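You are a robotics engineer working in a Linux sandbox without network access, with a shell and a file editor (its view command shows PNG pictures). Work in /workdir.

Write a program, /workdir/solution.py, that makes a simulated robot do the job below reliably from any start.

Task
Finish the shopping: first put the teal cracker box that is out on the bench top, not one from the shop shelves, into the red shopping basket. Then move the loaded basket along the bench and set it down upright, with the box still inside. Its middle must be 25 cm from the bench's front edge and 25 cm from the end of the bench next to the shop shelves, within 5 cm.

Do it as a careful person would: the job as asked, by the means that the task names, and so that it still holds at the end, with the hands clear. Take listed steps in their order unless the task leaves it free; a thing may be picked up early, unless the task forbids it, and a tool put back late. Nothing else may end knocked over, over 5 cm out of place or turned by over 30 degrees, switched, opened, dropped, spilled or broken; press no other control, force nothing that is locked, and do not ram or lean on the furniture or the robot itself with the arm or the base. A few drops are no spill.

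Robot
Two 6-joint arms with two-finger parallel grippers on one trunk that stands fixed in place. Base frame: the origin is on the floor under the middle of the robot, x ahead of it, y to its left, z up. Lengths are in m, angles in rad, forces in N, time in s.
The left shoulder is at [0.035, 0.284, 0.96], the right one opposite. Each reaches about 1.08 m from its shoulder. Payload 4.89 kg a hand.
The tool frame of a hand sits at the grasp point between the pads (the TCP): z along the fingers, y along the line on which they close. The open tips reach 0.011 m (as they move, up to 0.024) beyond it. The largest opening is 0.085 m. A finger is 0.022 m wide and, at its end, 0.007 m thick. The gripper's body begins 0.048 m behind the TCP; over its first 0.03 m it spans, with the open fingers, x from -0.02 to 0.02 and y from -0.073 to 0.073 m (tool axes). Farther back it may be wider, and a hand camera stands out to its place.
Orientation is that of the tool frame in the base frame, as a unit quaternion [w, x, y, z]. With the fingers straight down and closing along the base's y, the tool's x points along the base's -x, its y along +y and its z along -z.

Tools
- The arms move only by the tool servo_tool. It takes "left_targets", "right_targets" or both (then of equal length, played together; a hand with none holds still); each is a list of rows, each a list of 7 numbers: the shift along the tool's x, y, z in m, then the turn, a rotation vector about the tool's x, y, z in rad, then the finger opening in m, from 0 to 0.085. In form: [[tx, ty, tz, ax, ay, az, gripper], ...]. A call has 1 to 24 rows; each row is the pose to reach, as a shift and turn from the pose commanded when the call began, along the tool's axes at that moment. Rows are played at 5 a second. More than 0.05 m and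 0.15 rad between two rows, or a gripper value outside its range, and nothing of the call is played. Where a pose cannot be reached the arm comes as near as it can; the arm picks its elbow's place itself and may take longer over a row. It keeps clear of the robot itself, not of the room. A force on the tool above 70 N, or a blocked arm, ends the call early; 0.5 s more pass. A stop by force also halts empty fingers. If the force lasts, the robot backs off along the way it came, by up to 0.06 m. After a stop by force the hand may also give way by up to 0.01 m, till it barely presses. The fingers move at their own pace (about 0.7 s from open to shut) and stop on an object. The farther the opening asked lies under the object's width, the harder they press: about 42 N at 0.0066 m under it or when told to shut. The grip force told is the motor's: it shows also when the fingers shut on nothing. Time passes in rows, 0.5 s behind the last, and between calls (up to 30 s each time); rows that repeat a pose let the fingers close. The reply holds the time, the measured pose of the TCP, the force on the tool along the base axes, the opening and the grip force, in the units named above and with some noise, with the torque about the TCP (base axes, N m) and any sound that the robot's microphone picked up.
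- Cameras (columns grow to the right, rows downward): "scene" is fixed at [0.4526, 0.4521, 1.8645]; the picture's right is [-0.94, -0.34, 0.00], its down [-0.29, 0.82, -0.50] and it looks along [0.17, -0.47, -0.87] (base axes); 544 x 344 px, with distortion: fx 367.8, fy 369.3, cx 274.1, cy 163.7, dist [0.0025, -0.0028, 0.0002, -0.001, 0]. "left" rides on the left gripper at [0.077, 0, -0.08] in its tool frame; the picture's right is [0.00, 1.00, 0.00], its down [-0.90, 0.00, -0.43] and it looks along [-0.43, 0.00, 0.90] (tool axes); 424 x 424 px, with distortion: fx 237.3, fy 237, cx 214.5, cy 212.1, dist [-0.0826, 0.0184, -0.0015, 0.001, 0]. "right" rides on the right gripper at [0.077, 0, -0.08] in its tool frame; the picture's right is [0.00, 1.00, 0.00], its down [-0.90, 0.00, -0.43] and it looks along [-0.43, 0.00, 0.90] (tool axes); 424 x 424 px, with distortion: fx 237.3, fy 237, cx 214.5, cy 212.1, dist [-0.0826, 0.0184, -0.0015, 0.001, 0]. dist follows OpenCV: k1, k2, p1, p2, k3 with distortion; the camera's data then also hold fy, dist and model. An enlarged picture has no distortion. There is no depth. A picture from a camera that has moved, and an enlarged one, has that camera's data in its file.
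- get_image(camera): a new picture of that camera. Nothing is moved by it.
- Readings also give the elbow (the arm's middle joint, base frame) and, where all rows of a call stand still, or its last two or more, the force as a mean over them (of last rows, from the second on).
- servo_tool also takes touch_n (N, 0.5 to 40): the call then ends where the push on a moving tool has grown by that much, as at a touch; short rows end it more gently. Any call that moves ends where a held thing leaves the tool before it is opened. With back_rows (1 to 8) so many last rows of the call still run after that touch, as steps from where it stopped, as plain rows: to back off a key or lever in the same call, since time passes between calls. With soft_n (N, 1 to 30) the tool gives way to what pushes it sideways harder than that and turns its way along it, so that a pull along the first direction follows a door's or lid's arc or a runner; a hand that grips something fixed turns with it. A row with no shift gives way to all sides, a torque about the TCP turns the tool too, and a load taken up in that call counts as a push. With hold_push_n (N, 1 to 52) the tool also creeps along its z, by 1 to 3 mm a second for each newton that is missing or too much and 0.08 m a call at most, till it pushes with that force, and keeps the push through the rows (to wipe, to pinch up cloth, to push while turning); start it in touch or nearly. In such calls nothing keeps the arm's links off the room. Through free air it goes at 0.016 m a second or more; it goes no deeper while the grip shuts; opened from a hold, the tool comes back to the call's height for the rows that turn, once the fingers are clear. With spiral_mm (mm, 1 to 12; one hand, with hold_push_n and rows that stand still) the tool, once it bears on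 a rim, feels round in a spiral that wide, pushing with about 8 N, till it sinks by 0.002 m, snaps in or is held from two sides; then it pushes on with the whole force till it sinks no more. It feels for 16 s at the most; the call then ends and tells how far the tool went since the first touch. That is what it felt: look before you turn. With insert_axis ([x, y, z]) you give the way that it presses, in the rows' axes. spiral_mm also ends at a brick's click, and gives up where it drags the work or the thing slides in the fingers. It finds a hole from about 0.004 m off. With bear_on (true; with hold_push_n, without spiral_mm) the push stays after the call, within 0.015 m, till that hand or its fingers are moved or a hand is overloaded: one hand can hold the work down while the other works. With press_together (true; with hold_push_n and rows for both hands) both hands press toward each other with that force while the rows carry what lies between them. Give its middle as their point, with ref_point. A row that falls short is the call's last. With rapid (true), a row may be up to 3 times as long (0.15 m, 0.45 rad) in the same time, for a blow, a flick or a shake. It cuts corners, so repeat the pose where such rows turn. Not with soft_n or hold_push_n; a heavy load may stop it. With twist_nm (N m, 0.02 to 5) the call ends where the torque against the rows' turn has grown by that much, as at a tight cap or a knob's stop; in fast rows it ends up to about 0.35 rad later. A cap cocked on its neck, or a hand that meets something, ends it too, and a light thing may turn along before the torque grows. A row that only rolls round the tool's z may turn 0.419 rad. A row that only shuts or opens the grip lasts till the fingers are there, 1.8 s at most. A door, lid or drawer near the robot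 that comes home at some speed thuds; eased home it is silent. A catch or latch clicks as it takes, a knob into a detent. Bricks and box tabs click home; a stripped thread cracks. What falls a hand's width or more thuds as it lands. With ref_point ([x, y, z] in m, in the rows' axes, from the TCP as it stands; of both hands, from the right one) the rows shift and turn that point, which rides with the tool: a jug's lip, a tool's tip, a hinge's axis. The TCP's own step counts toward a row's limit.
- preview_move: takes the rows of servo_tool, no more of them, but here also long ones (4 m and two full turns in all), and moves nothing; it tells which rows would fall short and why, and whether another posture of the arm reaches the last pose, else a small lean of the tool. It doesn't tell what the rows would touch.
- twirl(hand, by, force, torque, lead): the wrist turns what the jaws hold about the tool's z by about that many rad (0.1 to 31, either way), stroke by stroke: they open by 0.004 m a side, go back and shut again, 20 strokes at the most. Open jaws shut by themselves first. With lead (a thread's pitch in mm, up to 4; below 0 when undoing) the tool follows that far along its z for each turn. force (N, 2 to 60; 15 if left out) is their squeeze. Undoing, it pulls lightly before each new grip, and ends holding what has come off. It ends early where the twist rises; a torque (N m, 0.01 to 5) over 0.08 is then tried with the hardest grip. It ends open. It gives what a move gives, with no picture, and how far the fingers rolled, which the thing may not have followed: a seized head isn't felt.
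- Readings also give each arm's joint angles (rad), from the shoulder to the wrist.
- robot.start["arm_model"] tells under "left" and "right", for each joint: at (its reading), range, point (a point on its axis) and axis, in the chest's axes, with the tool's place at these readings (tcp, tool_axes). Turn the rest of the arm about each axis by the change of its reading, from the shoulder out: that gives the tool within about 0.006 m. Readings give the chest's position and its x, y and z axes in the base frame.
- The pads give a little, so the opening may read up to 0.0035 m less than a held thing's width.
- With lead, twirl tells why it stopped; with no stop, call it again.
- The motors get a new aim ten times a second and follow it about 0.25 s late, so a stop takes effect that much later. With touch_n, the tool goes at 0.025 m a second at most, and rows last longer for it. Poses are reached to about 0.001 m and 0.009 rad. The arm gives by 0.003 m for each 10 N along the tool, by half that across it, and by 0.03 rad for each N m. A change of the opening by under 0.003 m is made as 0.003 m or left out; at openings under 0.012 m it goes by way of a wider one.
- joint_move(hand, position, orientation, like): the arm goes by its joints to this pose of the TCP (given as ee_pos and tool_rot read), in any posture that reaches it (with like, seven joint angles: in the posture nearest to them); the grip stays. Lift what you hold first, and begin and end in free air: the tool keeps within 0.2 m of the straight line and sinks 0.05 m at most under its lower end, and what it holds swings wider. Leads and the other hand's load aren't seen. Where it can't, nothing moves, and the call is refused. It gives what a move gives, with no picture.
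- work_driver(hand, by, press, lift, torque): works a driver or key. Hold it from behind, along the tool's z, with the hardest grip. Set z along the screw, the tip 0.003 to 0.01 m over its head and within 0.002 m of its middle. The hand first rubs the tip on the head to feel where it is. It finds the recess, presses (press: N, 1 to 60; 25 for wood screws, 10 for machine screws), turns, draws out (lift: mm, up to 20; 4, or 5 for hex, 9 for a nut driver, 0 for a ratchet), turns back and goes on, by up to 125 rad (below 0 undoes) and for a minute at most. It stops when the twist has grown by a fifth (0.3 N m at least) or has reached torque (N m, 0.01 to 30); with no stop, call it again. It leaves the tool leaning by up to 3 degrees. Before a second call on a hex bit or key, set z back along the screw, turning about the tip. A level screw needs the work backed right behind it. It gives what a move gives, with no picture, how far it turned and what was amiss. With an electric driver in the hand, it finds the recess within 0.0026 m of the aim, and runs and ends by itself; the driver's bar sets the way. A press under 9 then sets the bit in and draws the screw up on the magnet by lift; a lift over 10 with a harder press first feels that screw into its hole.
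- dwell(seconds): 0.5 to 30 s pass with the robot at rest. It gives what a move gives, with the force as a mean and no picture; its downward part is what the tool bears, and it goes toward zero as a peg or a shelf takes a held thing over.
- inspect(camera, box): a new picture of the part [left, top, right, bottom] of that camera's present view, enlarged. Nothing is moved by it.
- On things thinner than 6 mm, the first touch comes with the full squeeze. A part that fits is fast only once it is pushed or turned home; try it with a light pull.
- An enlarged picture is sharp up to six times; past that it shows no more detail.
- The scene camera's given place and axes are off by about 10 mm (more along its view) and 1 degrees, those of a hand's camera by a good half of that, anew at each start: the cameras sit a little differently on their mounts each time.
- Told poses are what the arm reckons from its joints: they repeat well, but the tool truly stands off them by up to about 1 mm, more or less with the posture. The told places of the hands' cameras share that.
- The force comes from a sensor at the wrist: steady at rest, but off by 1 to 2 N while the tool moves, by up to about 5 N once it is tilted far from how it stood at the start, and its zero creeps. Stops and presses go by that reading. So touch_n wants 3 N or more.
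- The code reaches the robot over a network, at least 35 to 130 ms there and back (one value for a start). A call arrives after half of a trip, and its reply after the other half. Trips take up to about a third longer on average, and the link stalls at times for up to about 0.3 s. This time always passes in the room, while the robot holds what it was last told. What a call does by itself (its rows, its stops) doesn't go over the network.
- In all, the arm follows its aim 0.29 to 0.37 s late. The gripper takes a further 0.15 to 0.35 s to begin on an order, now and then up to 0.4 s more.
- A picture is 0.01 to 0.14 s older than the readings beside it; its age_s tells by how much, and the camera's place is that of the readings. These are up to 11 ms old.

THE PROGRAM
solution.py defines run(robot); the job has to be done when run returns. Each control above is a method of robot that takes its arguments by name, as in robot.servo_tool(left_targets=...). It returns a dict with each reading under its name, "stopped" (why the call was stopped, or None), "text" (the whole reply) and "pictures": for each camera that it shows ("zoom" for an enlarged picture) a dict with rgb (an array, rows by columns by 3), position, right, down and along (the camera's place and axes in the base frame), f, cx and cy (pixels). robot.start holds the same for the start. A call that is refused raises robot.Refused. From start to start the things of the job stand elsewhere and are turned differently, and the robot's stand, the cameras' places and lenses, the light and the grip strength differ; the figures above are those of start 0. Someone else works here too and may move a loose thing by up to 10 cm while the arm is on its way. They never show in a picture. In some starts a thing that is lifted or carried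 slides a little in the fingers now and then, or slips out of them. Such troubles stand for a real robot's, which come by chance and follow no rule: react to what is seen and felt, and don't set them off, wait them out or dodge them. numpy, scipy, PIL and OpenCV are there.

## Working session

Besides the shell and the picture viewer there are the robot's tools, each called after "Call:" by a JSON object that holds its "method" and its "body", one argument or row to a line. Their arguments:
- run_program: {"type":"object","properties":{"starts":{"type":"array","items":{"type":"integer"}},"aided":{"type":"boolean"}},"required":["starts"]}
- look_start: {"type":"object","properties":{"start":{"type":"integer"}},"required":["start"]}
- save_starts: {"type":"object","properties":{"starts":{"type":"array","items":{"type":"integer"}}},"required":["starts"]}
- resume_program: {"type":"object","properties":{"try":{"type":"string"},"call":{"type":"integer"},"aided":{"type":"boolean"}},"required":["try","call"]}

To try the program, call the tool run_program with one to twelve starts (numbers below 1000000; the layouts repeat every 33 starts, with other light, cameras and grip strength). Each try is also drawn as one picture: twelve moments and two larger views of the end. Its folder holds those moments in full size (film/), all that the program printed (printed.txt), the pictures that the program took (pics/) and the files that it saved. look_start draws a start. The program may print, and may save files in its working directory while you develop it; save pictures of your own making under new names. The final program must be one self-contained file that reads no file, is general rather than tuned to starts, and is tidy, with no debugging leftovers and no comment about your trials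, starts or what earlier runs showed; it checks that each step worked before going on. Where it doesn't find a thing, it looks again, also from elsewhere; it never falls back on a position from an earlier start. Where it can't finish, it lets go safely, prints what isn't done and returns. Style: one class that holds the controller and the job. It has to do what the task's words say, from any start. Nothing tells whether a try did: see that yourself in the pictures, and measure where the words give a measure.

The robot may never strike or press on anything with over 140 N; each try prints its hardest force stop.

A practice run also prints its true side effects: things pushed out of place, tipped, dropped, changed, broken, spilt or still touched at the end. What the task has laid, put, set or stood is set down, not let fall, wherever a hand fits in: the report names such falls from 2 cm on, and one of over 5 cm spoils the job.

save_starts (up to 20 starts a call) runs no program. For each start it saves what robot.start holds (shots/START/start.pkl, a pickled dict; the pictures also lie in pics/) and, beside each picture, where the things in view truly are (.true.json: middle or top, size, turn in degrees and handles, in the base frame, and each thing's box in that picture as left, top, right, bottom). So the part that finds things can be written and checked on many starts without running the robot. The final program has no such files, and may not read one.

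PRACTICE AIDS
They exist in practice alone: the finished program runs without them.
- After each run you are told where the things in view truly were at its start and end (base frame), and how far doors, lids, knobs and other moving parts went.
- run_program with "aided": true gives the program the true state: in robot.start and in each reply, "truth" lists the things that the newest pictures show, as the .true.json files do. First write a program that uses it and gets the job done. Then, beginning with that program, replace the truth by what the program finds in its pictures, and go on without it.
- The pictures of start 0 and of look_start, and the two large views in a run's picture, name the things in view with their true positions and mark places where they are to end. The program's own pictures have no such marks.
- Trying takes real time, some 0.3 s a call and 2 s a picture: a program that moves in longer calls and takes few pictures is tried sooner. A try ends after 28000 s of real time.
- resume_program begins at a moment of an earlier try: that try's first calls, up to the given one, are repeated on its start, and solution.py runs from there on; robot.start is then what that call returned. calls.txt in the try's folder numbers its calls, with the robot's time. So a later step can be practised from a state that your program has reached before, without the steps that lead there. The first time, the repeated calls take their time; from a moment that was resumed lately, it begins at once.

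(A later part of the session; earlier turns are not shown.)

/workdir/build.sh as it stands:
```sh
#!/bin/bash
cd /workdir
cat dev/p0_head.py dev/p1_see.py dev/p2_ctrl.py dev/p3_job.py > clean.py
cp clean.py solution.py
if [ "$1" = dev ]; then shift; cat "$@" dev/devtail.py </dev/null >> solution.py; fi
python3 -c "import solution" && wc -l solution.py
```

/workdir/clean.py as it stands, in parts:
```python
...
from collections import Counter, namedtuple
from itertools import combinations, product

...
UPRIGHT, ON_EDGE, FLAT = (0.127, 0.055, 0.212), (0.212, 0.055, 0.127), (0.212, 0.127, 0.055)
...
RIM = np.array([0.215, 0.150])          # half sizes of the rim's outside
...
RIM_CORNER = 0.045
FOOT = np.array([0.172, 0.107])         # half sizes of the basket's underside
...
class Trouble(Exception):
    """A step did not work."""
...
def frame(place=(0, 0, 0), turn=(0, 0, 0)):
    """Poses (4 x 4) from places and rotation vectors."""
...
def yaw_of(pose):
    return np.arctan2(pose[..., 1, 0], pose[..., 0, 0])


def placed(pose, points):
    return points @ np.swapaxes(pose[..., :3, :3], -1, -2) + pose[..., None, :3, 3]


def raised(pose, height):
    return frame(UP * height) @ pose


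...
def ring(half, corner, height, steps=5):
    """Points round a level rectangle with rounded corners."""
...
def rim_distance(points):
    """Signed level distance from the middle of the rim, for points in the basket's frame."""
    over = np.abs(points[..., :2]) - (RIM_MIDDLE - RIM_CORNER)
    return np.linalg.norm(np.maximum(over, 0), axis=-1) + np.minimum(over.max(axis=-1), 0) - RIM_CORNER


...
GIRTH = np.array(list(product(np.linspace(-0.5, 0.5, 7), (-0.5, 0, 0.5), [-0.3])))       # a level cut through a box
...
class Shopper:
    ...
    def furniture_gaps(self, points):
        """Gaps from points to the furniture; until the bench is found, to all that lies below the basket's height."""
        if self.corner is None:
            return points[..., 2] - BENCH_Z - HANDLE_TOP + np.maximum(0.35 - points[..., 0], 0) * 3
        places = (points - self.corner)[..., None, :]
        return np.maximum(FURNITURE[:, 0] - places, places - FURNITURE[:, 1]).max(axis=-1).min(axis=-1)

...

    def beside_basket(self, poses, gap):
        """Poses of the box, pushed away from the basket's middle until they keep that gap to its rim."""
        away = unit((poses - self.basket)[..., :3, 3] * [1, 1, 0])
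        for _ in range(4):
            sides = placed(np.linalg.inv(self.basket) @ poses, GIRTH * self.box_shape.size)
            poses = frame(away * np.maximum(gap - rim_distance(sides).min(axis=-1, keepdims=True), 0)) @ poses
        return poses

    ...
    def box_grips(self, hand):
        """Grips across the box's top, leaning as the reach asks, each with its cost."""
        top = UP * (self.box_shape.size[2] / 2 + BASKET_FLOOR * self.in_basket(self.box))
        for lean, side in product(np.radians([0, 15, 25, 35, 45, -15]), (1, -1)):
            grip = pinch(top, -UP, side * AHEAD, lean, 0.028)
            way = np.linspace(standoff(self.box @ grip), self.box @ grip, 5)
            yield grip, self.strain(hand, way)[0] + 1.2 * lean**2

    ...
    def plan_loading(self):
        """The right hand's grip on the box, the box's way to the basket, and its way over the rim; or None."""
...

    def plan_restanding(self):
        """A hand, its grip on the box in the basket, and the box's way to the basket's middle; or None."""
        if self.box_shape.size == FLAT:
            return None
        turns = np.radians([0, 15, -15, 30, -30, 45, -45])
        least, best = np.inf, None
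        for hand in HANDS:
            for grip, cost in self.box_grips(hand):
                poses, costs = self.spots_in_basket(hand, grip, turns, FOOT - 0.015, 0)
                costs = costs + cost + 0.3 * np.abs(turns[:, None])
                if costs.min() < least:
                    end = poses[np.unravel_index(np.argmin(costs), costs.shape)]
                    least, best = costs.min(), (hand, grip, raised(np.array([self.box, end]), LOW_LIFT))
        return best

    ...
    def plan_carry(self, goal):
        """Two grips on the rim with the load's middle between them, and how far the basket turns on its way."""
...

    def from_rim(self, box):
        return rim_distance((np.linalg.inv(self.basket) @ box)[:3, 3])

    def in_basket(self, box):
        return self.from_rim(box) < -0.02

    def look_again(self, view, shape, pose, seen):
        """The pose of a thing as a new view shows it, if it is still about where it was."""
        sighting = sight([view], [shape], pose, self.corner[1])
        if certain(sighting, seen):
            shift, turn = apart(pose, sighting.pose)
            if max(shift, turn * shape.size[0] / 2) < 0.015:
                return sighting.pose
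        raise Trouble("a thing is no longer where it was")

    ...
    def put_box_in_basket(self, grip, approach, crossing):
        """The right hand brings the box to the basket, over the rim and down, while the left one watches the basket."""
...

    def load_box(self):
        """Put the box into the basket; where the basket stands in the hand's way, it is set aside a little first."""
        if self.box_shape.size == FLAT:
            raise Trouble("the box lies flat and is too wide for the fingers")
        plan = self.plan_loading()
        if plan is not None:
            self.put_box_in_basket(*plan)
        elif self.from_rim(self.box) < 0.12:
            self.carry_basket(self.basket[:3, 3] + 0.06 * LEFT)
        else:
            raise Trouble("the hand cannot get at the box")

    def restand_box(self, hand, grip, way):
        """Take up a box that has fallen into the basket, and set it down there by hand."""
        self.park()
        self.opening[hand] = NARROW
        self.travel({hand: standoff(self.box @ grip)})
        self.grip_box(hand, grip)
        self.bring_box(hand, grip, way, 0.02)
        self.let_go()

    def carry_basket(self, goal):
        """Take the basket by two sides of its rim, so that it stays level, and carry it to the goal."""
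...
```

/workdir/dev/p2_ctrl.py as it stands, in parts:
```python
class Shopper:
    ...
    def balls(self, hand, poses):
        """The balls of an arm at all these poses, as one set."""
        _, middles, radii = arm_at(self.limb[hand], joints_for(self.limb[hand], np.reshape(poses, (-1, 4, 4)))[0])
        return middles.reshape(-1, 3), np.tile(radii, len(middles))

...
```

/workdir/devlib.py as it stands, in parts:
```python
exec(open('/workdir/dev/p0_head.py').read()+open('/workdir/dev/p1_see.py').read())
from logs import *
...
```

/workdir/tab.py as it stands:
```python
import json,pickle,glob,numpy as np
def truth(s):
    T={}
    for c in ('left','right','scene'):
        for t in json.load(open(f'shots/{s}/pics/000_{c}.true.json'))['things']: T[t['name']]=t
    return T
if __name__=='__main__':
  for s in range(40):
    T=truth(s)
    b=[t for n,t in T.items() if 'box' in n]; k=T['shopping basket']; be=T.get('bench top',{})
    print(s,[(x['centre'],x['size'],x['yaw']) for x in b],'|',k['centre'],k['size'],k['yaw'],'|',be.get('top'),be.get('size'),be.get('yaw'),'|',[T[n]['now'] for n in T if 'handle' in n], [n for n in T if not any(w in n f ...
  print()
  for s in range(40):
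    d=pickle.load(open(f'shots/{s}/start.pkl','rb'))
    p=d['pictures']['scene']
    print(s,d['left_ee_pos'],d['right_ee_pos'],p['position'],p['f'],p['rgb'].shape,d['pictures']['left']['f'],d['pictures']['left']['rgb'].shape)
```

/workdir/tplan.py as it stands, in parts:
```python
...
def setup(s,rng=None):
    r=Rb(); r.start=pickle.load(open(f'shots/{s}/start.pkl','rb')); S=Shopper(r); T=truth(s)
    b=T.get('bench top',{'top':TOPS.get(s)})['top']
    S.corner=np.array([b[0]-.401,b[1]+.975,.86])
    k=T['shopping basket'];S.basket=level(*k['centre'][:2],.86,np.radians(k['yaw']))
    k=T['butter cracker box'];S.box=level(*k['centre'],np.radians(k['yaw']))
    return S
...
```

Call:
{"method": "run_program", "body": {
  "starts": [4,19,23,28,29,17],
  "aided": true
}}

```text
start 4: the program ran to its end; ended at 327 s after 149 calls; force stops 0; side effects: none; picture: runs/031_start4/film.png
truly, at the start (base frame, m): butter cracker box middle [0.633, -0.274, 0.966], turned 50.0 degrees; shopping basket middle [0.746, 0.061, 0.975], turned -87.0 degrees; bench top top [0.861, -0.275, 0.86], turned -90.0 degrees; shopping basket right handle middle [0.755, -0.101, 1.095], turned to 90.0 degrees (shut 90.0, open -12.0)
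truly, at the end (base frame, m): butter cracker box middle [0.714, 0.436, 0.97], turned 51.0 degrees; shopping basket middle [0.71, 0.434, 0.975], turned -87.0 degrees; bench top top [0.861, -0.275, 0.86], turned -90.0 degrees; flap middle [0.591, -0.555, 1.04], turned to -0.0 degrees (shut 0.0, open 170.0); shopping basket left handle middle [0.701, 0.596, 1.094], turned to 90.0 degrees (shut 90.0, open -12.0); shopping basket right handle middle [0.72, 0.272, 1.094], turned to 90.0 degrees (shut 90.0, open -12.0); cocoa cookie box middle [0.591, -0.555, 0.95], turned -90.0 degrees
truly, parts that move: shopping basket right handle turns from 90 (shut) to -12 (open) degrees: 90 at the start, 90 to 90 on the way, 90 at the end; shopping basket left handle turns from 90 (shut) to -12 (open) degrees: 90 at the start, 90 to 90 on the way, 90 at the end; flap turns from 0 (shut) to 170 (open) degrees: -0 at the start, -0 to -0 on the way, -0 at the end; void key slides from 0 (shut) to 3 (open) mm: -0 at the start, -0 to -0 on the way, -0 at the end; clear key slides from 0 (shut) to 3 (open) mm: -0 at the start, -0 to -0 on the way, -0 at the end; no sale key slides from 0 (shut) to 3 (open) mm: -0 at the start, -0 to -0 on the way, -0 at the end; ink pad lid turns from 0 (shut) to 180 (open) degrees: -0 at the start, -0 to -0 on the way, -0 at the end; total key slides from 0 (shut) to 3 (open) mm: -0 at the start, -0 to -0 on the way, -0 at the end
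test box
  shift 0.039 15
Setback: a thing is no longer where it was.
test aside
test basket
  shift 0.054 256
Setback: a thing is no longer where it was.
test None
test loaded
  shift 0.092 148
Setback: a thing was moved while the hands came near.
Done: the box is in the basket, which stands 0.4 cm from its mark.

start 19: the program ran to its end; ended at 358 s after 162 calls; force stops 0; side effects: none; picture: runs/031_start19/film.png
truly, at the start (base frame, m): butter cracker box middle [0.663, -0.406, 0.966], turned -167.0 degrees; shopping basket middle [0.775, -0.112, 0.975], turned -165.0 degrees; bench top top [0.911, -0.375, 0.86], turned -90.0 degrees; shopping basket right handle middle [0.619, -0.154, 1.094], turned to 90.0 degrees (shut 90.0, open -12.0)
truly, at the end (base frame, m): butter cracker box middle [0.771, 0.376, 0.97], turned -122.0 degrees; shopping basket middle [0.769, 0.365, 0.975], turned -151.0 degrees; bench top top [0.911, -0.375, 0.86], turned -90.0 degrees; shopping basket right handle middle [0.628, 0.285, 1.094], turned to 90.0 degrees (shut 90.0, open -12.0); flap middle [0.641, -0.655, 1.04], turned to -0.0 degrees (shut 0.0, open 170.0)
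truly, parts that move: shopping basket right handle turns from 90 (shut) to -12 (open) degrees: 90 at the start, 90 to 90 on the way, 90 at the end; flap turns from 0 (shut) to 170 (open) degrees: -0 at the start, -0 to -0 on the way, -0 at the end; shopping basket left handle turns from 90 (shut) to -12 (open) degrees: 90 at the start, 90 to 90 on the way, 90 at the end; void key slides from 0 (shut) to 3 (open) mm: -0 at the start, -0 to -0 on the way, -0 at the end; clear key slides from 0 (shut) to 3 (open) mm: -0 at the start, -0 to -0 on the way, -0 at the end; ink pad lid turns from 0 (shut) to 180 (open) degrees: -0 at the start, -0 to -0 on the way, -0 at the end; no sale key slides from 0 (shut) to 3 (open) mm: -0 at the start, -0 to -0 on the way, -0 at the end; cash drawer slides from 0 (shut) to 270 (open) mm: 0 at the start, 0 to 0 on the way, 0 at the end
test box
  shift 0.054 86
Setback: a thing is no longer where it was.
test aside
test basket
  shift 0.073 270
Setback: a thing is no longer where it was.
test None
test loaded
  shift 0.047 57
Setback: a thing was moved while the hands came near.
Done: the box is in the basket, which stands 1.2 cm from its mark.

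start 23: the program ran to its end; ended at 255 s after 110 calls; force stops 0; side effects: none; picture: runs/031_start23/film.png
truly, at the start (base frame, m): butter cracker box middle [0.692, -0.202, 0.966], turned 3.0 degrees; shopping basket middle [0.725, 0.046, 0.975], turned -165.0 degrees; shopping basket right handle middle [0.569, 0.004, 1.095], turned to 90.0 degrees (shut 90.0, open -12.0)
truly, at the end (base frame, m): butter cracker box middle [0.692, -0.202, 0.966], turned 3.0 degrees; shopping basket middle [0.724, 0.166, 0.975], turned -165.0 degrees; bench top top [0.861, -0.275, 0.86], turned -90.0 degrees; flap middle [0.591, -0.555, 1.04], turned to -0.0 degrees (shut 0.0, open 170.0); shopping basket right handle middle [0.569, 0.122, 1.094], turned to 90.0 degrees (shut 90.0, open -12.0); cocoa cookie box middle [0.591, -0.555, 0.95], turned -90.0 degrees
truly, parts that move: shopping basket right handle turns from 90 (shut) to -12 (open) degrees: 90 at the start, 90 to 90 on the way, 90 at the end; flap turns from 0 (shut) to 170 (open) degrees: -0 at the start, -0 to -0 on the way, -0 at the end; shopping basket left handle turns from 90 (shut) to -12 (open) degrees: 90 at the start, 90 to 90 on the way, 90 at the end; clear key slides from 0 (shut) to 3 (open) mm: -0 at the start, -0 to -0 on the way, -0 at the end; no sale key slides from 0 (shut) to 3 (open) mm: -0 at the start, -0 to -0 on the way, -0 at the end; void key slides from 0 (shut) to 3 (open) mm: -0 at the start, -0 to -0 on the way, -0 at the end; total key slides from 0 (shut) to 3 (open) mm: -0 at the start, -0 to -0 on the way, -0 at the end; front case flap turns from 0 (shut) to 150 (open) degrees: -0 at the start, -0 to -0 on the way, -0 at the end
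test box
  shift 0.066 163
test aside
test basket
  shift 0.073 280
Setback: the hand cannot get at the box.
test None
Setback: the hand cannot get at the box.
Setback: the hand cannot get at the box.
Setback: the hand cannot get at the box.
Not done: the box is not in the basket, and the basket is not at its place.

start 28: the program ran to its end; ended at 328 s after 162 calls; force stops 0; side effects: none; picture: runs/031_start28/film.png
truly, at the start (base frame, m): butter cracker box middle [0.664, -0.289, 0.966], turned 80.0 degrees; shopping basket middle [0.794, 0.064, 0.975], turned 78.0 degrees; bench top top [0.911, -0.325, 0.86], turned -90.0 degrees; shopping basket left handle middle [0.758, -0.094, 1.094], turned to 90.0 degrees (shut 90.0, open -12.0)
truly, at the end (base frame, m): butter cracker box middle [0.737, 0.406, 0.97], turned 52.0 degrees; shopping basket middle [0.765, 0.403, 0.975], turned 77.0 degrees; bench top top [0.911, -0.325, 0.86], turned -90.0 degrees; flap middle [0.641, -0.605, 1.04], turned to -0.0 degrees (shut 0.0, open 170.0); shopping basket left handle middle [0.728, 0.245, 1.094], turned to 90.0 degrees (shut 90.0, open -12.0)
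truly, parts that move: shopping basket left handle turns from 90 (shut) to -12 (open) degrees: 90 at the start, 90 to 90 on the way, 90 at the end; shopping basket right handle turns from 90 (shut) to -12 (open) degrees: 90 at the start, 90 to 90 on the way, 90 at the end; flap turns from 0 (shut) to 170 (open) degrees: -0 at the start, -0 to -0 on the way, -0 at the end; cash drawer slides from 0 (shut) to 270 (open) mm: 0 at the start, 0 to 0 on the way, 0 at the end; ink pad lid turns from 0 (shut) to 180 (open) degrees: -0 at the start, -0 to -0 on the way, -0 at the end; void key slides from 0 (shut) to 3 (open) mm: -0 at the start, -0 to -0 on the way, -0 at the end; clear key slides from 0 (shut) to 3 (open) mm: -0 at the start, -0 to -0 on the way, -0 at the end; no sale key slides from 0 (shut) to 3 (open) mm: -0 at the start, -0 to -0 on the way, -0 at the end
test box
  shift 0.04 253
Setback: a thing is no longer where it was.
test aside
test basket
  shift 0.041 177
Setback: a thing is no longer where it was.
test None
test loaded
  shift 0.057 308
Setback: a thing was moved while the hands came near.
Done: the box is in the basket, which stands 0.2 cm from its mark.

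start 29: the program ran to its end; ended at 306 s after 150 calls; force stops 0; side effects: none; picture: runs/031_start29/film.png
truly, at the start (base frame, m): butter cracker box middle [0.656, -0.435, 0.966], turned 30.0 degrees; shopping basket middle [0.592, -0.116, 0.975], turned 89.0 degrees; bench top top [0.861, -0.375, 0.86], turned -90.0 degrees; shopping basket right handle middle [0.593, 0.046, 1.094], turned to 90.0 degrees (shut 90.0, open -12.0); shopping basket left handle middle [0.588, -0.278, 1.094], turned to 90.0 degrees (shut 90.0, open -12.0)
truly, at the end (base frame, m): butter cracker box middle [0.713, 0.354, 0.97], turned 32.0 degrees; shopping basket middle [0.714, 0.357, 0.975], turned 90.0 degrees; bench top top [0.861, -0.375, 0.86], turned -90.0 degrees; shopping basket right handle middle [0.712, 0.518, 1.094], turned to 90.0 degrees (shut 90.0, open -12.0); flap middle [0.591, -0.655, 1.04], turned to -0.0 degrees (shut 0.0, open 170.0); shopping basket left handle middle [0.713, 0.195, 1.094], turned to 90.0 degrees (shut 90.0, open -12.0)
truly, parts that move: shopping basket right handle turns from 90 (shut) to -12 (open) degrees: 90 at the start, 90 to 90 on the way, 90 at the end; shopping basket left handle turns from 90 (shut) to -12 (open) degrees: 90 at the start, 90 to 90 on the way, 90 at the end; flap turns from 0 (shut) to 170 (open) degrees: -0 at the start, -0 to -0 on the way, -0 at the end; ink pad lid turns from 0 (shut) to 180 (open) degrees: -0 at the start, -0 to -0 on the way, -0 at the end; cash key slides from 0 (shut) to 3 (open) mm: -0 at the start, -0 to -0 on the way, -0 at the end; total key slides from 0 (shut) to 3 (open) mm: -0 at the start, -0 to -0 on the way, -0 at the end; no sale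 key slides from 0 (shut) to 3 (open) mm: -0 at the start, -0 to -0 on the way, -0 at the end; clear key slides from 0 (shut) to 3 (open) mm: -0 at the start, -0 to -0 on the way, -0 at the end
test box
  shift 0.052 160
Setback: a thing is no longer where it was.
test aside
test basket
  shift 0.098 36
Setback: a thing is no longer where it was.
test None
test loaded
  shift 0.072 298
Setback: a thing was moved while the hands came near.
Done: the box is in the basket, which stands 0.2 cm from its mark.

start 17: the program ran to its end; ended at 358 s after 169 calls; force stops 0; side effects: none; picture: runs/031_start17/film.png
truly, at the start (base frame, m): butter cracker box middle [0.728, -0.278, 0.966], turned 49.0 degrees; shopping basket middle [0.63, 0.075, 0.975], turned 175.0 degrees; shopping basket right handle middle [0.469, 0.088, 1.094], turned to 90.0 degrees (shut 90.0, open -12.0)
truly, at the end (base frame, m): butter cracker box middle [0.717, 0.382, 0.97], turned 65.0 degrees; shopping basket middle [0.713, 0.391, 0.975], turned 176.0 degrees; bench top top [0.861, -0.325, 0.86], turned -90.0 degrees; shopping basket right handle middle [0.551, 0.402, 1.094], turned to 90.0 degrees (shut 90.0, open -12.0); flap middle [0.591, -0.605, 1.04], turned to -0.0 degrees (shut 0.0, open 170.0)
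truly, parts that move: shopping basket right handle turns from 90 (shut) to -12 (open) degrees: 90 at the start, 90 to 90 on the way, 90 at the end; flap turns from 0 (shut) to 170 (open) degrees: -0 at the start, -0 to -0 on the way, -0 at the end; shopping basket left handle turns from 90 (shut) to -12 (open) degrees: 90 at the start, 90 to 90 on the way, 90 at the end; void key slides from 0 (shut) to 3 (open) mm: -0 at the start, -0 to -0 on the way, -0 at the end; clear key slides from 0 (shut) to 3 (open) mm: -0 at the start, -0 to -0 on the way, -0 at the end; no sale key slides from 0 (shut) to 3 (open) mm: -0 at the start, -0 to -0 on the way, -0 at the end; 0 key slides from 0 (shut) to 3 (open) mm: -0 at the start, -0 to -0 on the way, -0 at the end; total key slides from 0 (shut) to 3 (open) mm: -0 at the start, -0 to -0 on the way, -0 at the end
test box
  shift 0.053 126
Setback: a thing is no longer where it was.
test aside
test basket
  shift 0.053 345
Setback: a thing is no longer where it was.
test None
test loaded
  shift 0.065 1
Done: the box is in the basket, which stands 0.5 cm from its mark.
```

```bash
cd /workdir && ./build.sh dev && nproc && cat > tmoved.py <<'EOF'
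exec(open('tplan.py').read().split("if __name__")[0])
def case(k):
    s=k%33; rng=np.random.default_rng(k); S=setup(s)
    for _ in range(100):
        S=setup(s); a=rng.uniform(0,2*np.pi); d=0.1; m=frame([d*np.cos(a),d*np.sin(a),0]); what='basket' if (k//33)%3<2 else 'box'
        setattr(S,what,m@getattr(S,what))
        sides=placed(np.linalg.inv(S.basket)@S.box,GIRTH*S.box_shape.size)
        rim=placed(S.basket,ring(RIM,RIM_CORNER,0.2)); foot=placed(S.basket,ring(FOOT,.02,0.1))
        if rim_distance(sides).min()>0.01 and S.furniture_gaps(placed(raised(S.box,.05),GIRTH*S.box_shape.size)).min()>0 and S.box[0,3]-S.corner[0]>0.03 and S.furniture_gaps(rim).min()>-0.02 and foot[:,0].min()>S.corner[0]-0.03: break
    return S,what,a
def one(k):
    S,what,a=case(k); P=S.plan_loading()
    if P is not None: return None
    return f"{k} layout {k%33} {what} {np.degrees(a):.0f} box {S.box[:2,3].round(2)} {np.degrees(yaw_of(S.box))%180:.0f} basket {S.basket[:2,3].round(2)} {np.degrees(yaw_of(S.basket))%180:.0f} rim {S.from_rim(S.box):.2f} grips {sum(np.isfinite(c) for g,c in S.box_grips('right'))}"
if __name__=='__main__':
    from multiprocessing import Pool
    for o in Pool(2).map(one,range(33*6)):
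        if o: print(o)
EOF
OMP_NUM_THREADS=1 OPENBLAS_NUM_THREADS=1 timeout 560 python tmoved.py
```

```text
1101 solution.py
2
23 layout 23 basket 46 box [ 0.69 -0.2 ] 3 basket [0.79 0.12] 15 rim 0.14 grips 3
75 layout 9 box 77 box [ 0.67 -0.19] 10 basket [0.72 0.2 ] 75 rim 0.18 grips 3
79 layout 13 box 331 box [ 0.73 -0.49] 159 basket [0.71 0.15] 169 rim 0.48 grips 3
112 layout 13 basket 42 box [ 0.65 -0.44] 159 basket [0.78 0.22] 169 rim 0.53 grips 5
122 layout 23 basket 63 box [ 0.69 -0.2 ] 3 basket [0.77 0.14] 15 rim 0.16 grips 3
145 layout 13 basket 97 box [ 0.65 -0.44] 159 basket [0.7  0.25] 169 rim 0.55 grips 5
188 layout 23 box 35 box [ 0.77 -0.15] 3 basket [0.72 0.05] 15 rim 0.05 grips 0
```

```bash
cd /workdir && python - <<'EOF'
p='/workdir/dev/p2_ctrl.py'; s=open(p).read()
s=s.replace('''    def beside_basket(self, poses, gap):''','''    def gap_to_rim(self, poses):
        """Level gaps from the box at these poses to the basket's rim."""
        return rim_distance(placed(np.linalg.inv(self.basket) @ poses, GIRTH * self.box_shape.size)).min(axis=-1)

    def beside_basket(self, poses, gap):''')
s=s.replace('''            sides = placed(np.linalg.inv(self.basket) @ poses, GIRTH * self.box_shape.size)
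            poses = frame(away * np.maximum(gap - rim_distance(sides).min(axis=-1, keepdims=True), 0)) @ poses
''','''            poses = frame(away * np.maximum(gap - self.gap_to_rim(poses), 0)[..., None]) @ poses
''')
s=s.replace('''    def plan_restanding(self):''','''    def better_place_for_basket(self):
        """The nearest place on the bench at which the basket can be loaded."""
        trial = copy(self)
        for shift in sorted(product((0, -0.05, -0.1), (0.06, 0, -0.06, -0.12), [0]), key=np.linalg.norm)[1:]:
            trial.basket = frame(shift) @ self.basket
            on_bench = placed(trial.basket, ring(FOOT, 0.025, 0))[:, 0].min() > self.corner[0]
            if on_bench and trial.gap_to_rim(self.box) > 0.03 and trial.plan_loading() is not None:
                return trial.basket[:3, 3]
        raise Trouble("the hand cannot bring the box to the basket")

    def plan_restanding(self):''')
open(p,'w').write(s)
p='/workdir/dev/p0_head.py'; s=open(p).read()
s=s.replace('from itertools import','from copy import copy\nfrom itertools import')
open(p,'w').write(s)
p='/workdir/dev/p3_job.py'; s=open(p).read()
old=s[s.index('    def load_box(self):'):s.index('    def restand_box')]
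new='''    def load_box(self):
        """Put the box into the basket; if the basket is in the hand's way or out of its reach, shift that first."""
        if self.box_shape.size == FLAT:
            raise Trouble("the box lies flat and is too wide for the fingers")
        plan = self.plan_loading()
        if plan is None:
            self.carry_basket(self.better_place_for_basket())
        else:
            self.put_box_in_basket(*plan)

'''
s=s.replace(old,new)
old=s[s.index('    def from_rim'):s.index('    def look_again')]
new='''    def in_basket(self, box):
        return rim_distance((np.linalg.inv(self.basket) @ box)[:3, 3]) < -0.02

'''
s=s.replace(old,new)
open(p,'w').write(s)
EOF
./build.sh dev; grep -n from_rim clean.py; cat > tmoved2.py <<'EOF'
exec(open('tmoved.py').read().split("def one(k)")[0])
for k in (23,75,79,112,122,145,188):
    S,what,a=case(k); t=time.time()
    try: g=S.better_place_for_basket(); print(k,(g-S.basket[:3,3]).round(2),np.degrees(S.plan_carry(g)[1]),round(time.time()-t))
    except Trouble as e: print(k,e,round(time.time()-t))
EOF
python tmoved2.py
```

```text
1110 solution.py
23 [-0.05 -0.06  0.  ] 0.0 6
75 [-0.05 -0.06  0.  ] 0.0 5
79 [ 0.   -0.12  0.  ] 0.0 3
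112 [ 0.   -0.06  0.  ] 0.0 5
122 [-0.05 -0.06  0.  ] 0.0 5
145 [ 0.   -0.06  0.  ] 0.0 3
188 [0.   0.06 0.  ] 0.0 2
```

```bash
cd /workdir && cat > hooks/far.py <<'EOF'


def HOOK(S, T):
    # practice test: the basket is first put out of the right hand's easy reach
    load = S.load_box
    def first():
        S.load_box = load; S.carry_basket(S.basket[:3, 3] + [0.04, 0.11, 0])
    S.load_box = first
    place = S.better_place_for_basket
    def better():
        p = place(); print('shift', (p - S.basket[:3, 3]).round(2)); return p
    S.better_place_for_basket = better
EOF
./build.sh dev hooks/far.py
```

```text
1122 solution.py
```

Call:
{"method": "run_program", "body": {
  "starts": [23,13],
  "aided": true
}}

```text
start 23: the program ran to its end; ended at 267 s after 131 calls; force stops 0; side effects: none; picture: runs/032_start23/film.png
truly, at the start (base frame, m): butter cracker box middle [0.692, -0.202, 0.966], turned 3.0 degrees; shopping basket middle [0.725, 0.046, 0.975], turned -165.0 degrees; shopping basket right handle middle [0.569, 0.004, 1.095], turned to 90.0 degrees (shut 90.0, open -12.0)
truly, at the end (base frame, m): butter cracker box middle [0.709, 0.444, 0.97], turned 19.0 degrees; shopping basket middle [0.711, 0.443, 0.975], turned -164.0 degrees; bench top top [0.861, -0.275, 0.86], turned -90.0 degrees; shopping basket right handle middle [0.555, 0.397, 1.094], turned to 90.0 degrees (shut 90.0, open -12.0); flap middle [0.591, -0.555, 1.04], turned to -0.0 degrees (shut 0.0, open 170.0); cocoa cookie box middle [0.591, -0.555, 0.95], turned -90.0 degrees
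truly, parts that move: shopping basket right handle turns from 90 (shut) to -12 (open) degrees: 90 at the start, 90 to 90 on the way, 90 at the end; flap turns from 0 (shut) to 170 (open) degrees: -0 at the start, -0 to -0 on the way, -0 at the end; shopping basket left handle turns from 90 (shut) to -12 (open) degrees: 90 at the start, 90 to 90 on the way, 90 at the end; front case flap turns from 0 (shut) to 150 (open) degrees: -0 at the start, -0 to -0 on the way, -0 at the end; left case flap turns from 0 (shut) to 150 (open) degrees: -0 at the start, -0 to -0 on the way, -0 at the end; back case flap turns from 0 (shut) to 150 (open) degrees: -0 at the start, -0 to -0 on the way, -0 at the end; void key slides from 0 (shut) to 3 (open) mm: -0 at the start, -0 to -0 on the way, -0 at the end; cash drawer slides from 0 (shut) to 270 (open) mm: 0 at the start, 0 to 0 on the way, 0 at the end
shift [-0.05 -0.06  0.  ]
Done: the box is in the basket, which stands 0.4 cm from its mark.

start 13: the program ran to its end; ended at 433 s after 224 calls; force stops 0; side effects: none; picture: runs/032_start13/film.png
truly, at the start (base frame, m): butter cracker box middle [0.647, -0.444, 0.966], turned -21.0 degrees; shopping basket middle [0.709, 0.152, 0.975], turned -11.0 degrees; bench top top [0.911, -0.325, 0.86], turned -90.0 degrees; shopping basket left handle middle [0.55, 0.183, 1.094], turned to 90.0 degrees (shut 90.0, open -12.0)
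truly, at the end (base frame, m): butter cracker box middle [0.767, 0.411, 0.97], turned -96.0 degrees; shopping basket middle [0.77, 0.401, 0.975], turned 4.0 degrees; bench top top [0.911, -0.325, 0.86], turned -90.0 degrees; shopping basket left handle middle [0.608, 0.39, 1.094], turned to 90.0 degrees (shut 90.0, open -12.0); flap middle [0.641, -0.605, 1.04], turned to -0.0 degrees (shut 0.0, open 170.0)
truly, parts that move: shopping basket left handle turns from 90 (shut) to -12 (open) degrees: 90 at the start, 90 to 90 on the way, 90 at the end; flap turns from 0 (shut) to 170 (open) degrees: -0 at the start, -0 to -0 on the way, -0 at the end; shopping basket right handle turns from 90 (shut) to -12 (open) degrees: 90 at the start, 90 to 90 on the way, 90 at the end; front case flap turns from 0 (shut) to 150 (open) degrees: -0 at the start, -0 to -0 on the way, -0 at the end; top bench drawer unit drawer slides from 0 (shut) to 495 (open) mm: 0 at the start, 0 to 0 on the way, 0 at the end; cash drawer slides from 0 (shut) to 270 (open) mm: 0 at the start, 0 to 0 on the way, 0 at the end; left case flap turns from 0 (shut) to 150 (open) degrees: -0 at the start, -0 to -0 on the way, -0 at the end; back case flap turns from 0 (shut) to 150 (open) degrees: -0 at the start, -0 to -0 on the way, -0 at the end
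shift [-0.05 -0.06  0.  ]
Setback: the box has slid in the fingers.
Setback: the load slipped out of the fingers.
Done: the box is in the basket, which stands 1.6 cm from its mark.
```

```bash
cd /workdir && ./build.sh && awk 'length>120{print FNR": "length": "$0}' solution.py; python - <<'EOF'
import ast,re,collections
src=open('/workdir/solution.py').read(); tree=ast.parse(src)
names=[]
for n in ast.walk(tree):
    if isinstance(n,(ast.FunctionDef,ast.ClassDef)): names.append(n.name)
    if isinstance(n,(ast.Import,ast.ImportFrom)): names+=[a.asname or a.name for a in n.names]
for n in tree.body:
    if isinstance(n,ast.Assign):
        for t in n.targets: names+=[x.id for x in ast.walk(t) if isinstance(x,ast.Name)]
print('once:',[n for n in names if len(re.findall(r'\b'+re.escape(n)+r'\b',src))<2])
for f in ast.walk(tree):
    if isinstance(f,ast.FunctionDef):
        st={x.id for x in ast.walk(f) if isinstance(x,ast.Name) and isinstance(x.ctx,ast.Store)}|{a.arg for a in f.args.args}
        ld={x.id for x in ast.walk(f) if isinstance(x,ast.Name) and isinstance(x.ctx,ast.Load)}
        if st-ld-{'_'}: print(f.name,st-ld)
print([i+1 for i,l in enumerate(src.split('\n')) if l!=l.rstrip()], '\n\n\n\n' in src)
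EOF
grep -n "open(\|truth\|print(" solution.py
```

```text
1062 solution.py
248: 121:     balls += [(wrist + t * side, 0.05) for t in (-0.12, 0.45)] + [(wrist + side + t * link, 0.05) for t in (-0.02, 0.04)]
669: 121:         """How near paths (..., poses, 4, 4) come to the arm's limits and to things; inf beyond. Also the arm's balls."""
once: ['__init__']
[] True
1048:                    print(f"Done: the box is in the basket, which stands {100 * off_goal:.1f} cm from its mark.")
1051:                print(f"Setback: {trouble}.")
1058:        print(f"Not done: {missing}.")
```

```bash
cd /workdir && python - <<'EOF'
p='/workdir/dev/p0_head.py'; s=open(p).read()
s=s.replace('''    balls += [(wrist + t * side, 0.05) for t in (-0.12, 0.45)] + [(wrist + side + t * link, 0.05) for t in (-0.02, 0.04)]
''','''    balls += [(wrist + t * side, 0.05) for t in (-0.12, 0.45)]
    balls += [(wrist + side + t * link, 0.05) for t in (-0.02, 0.04)]
''')
open(p,'w').write(s.rstrip('\n')+'\n')
p='/workdir/dev/p2_ctrl.py'; s=open(p).read()
s=s.replace('''"""How near paths (..., poses, 4, 4) come to the arm's limits and to things; inf beyond. Also the arm's balls."""''','''"""How near paths come to the arm's limits and to things (inf beyond them); and the arm's balls."""''')
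open(p,'w').write(s.rstrip('\n')+'\n')
for p in ('/workdir/dev/p1_see.py','/workdir/dev/p3_job.py'):
    s=open(p).read(); open(p,'w').write(s.rstrip('\n')+'\n')
EOF
./build.sh; python - <<'EOF'
import re
src=open('/workdir/solution.py').read()
for m in re.finditer('\n\n\n\n',src): print('3 blanks at',src[:m.start()].count('\n')+1)
for m in re.finditer('\n\n\n    ',src): print('2 blanks in class at',src[:m.start()].count('\n')+1)
print(max(map(len,src.split('\n'))))
EOF
md5sum solution.py
```

```text
1062 solution.py
120
752834ba3865331a51bd86de725bce51  solution.py
```

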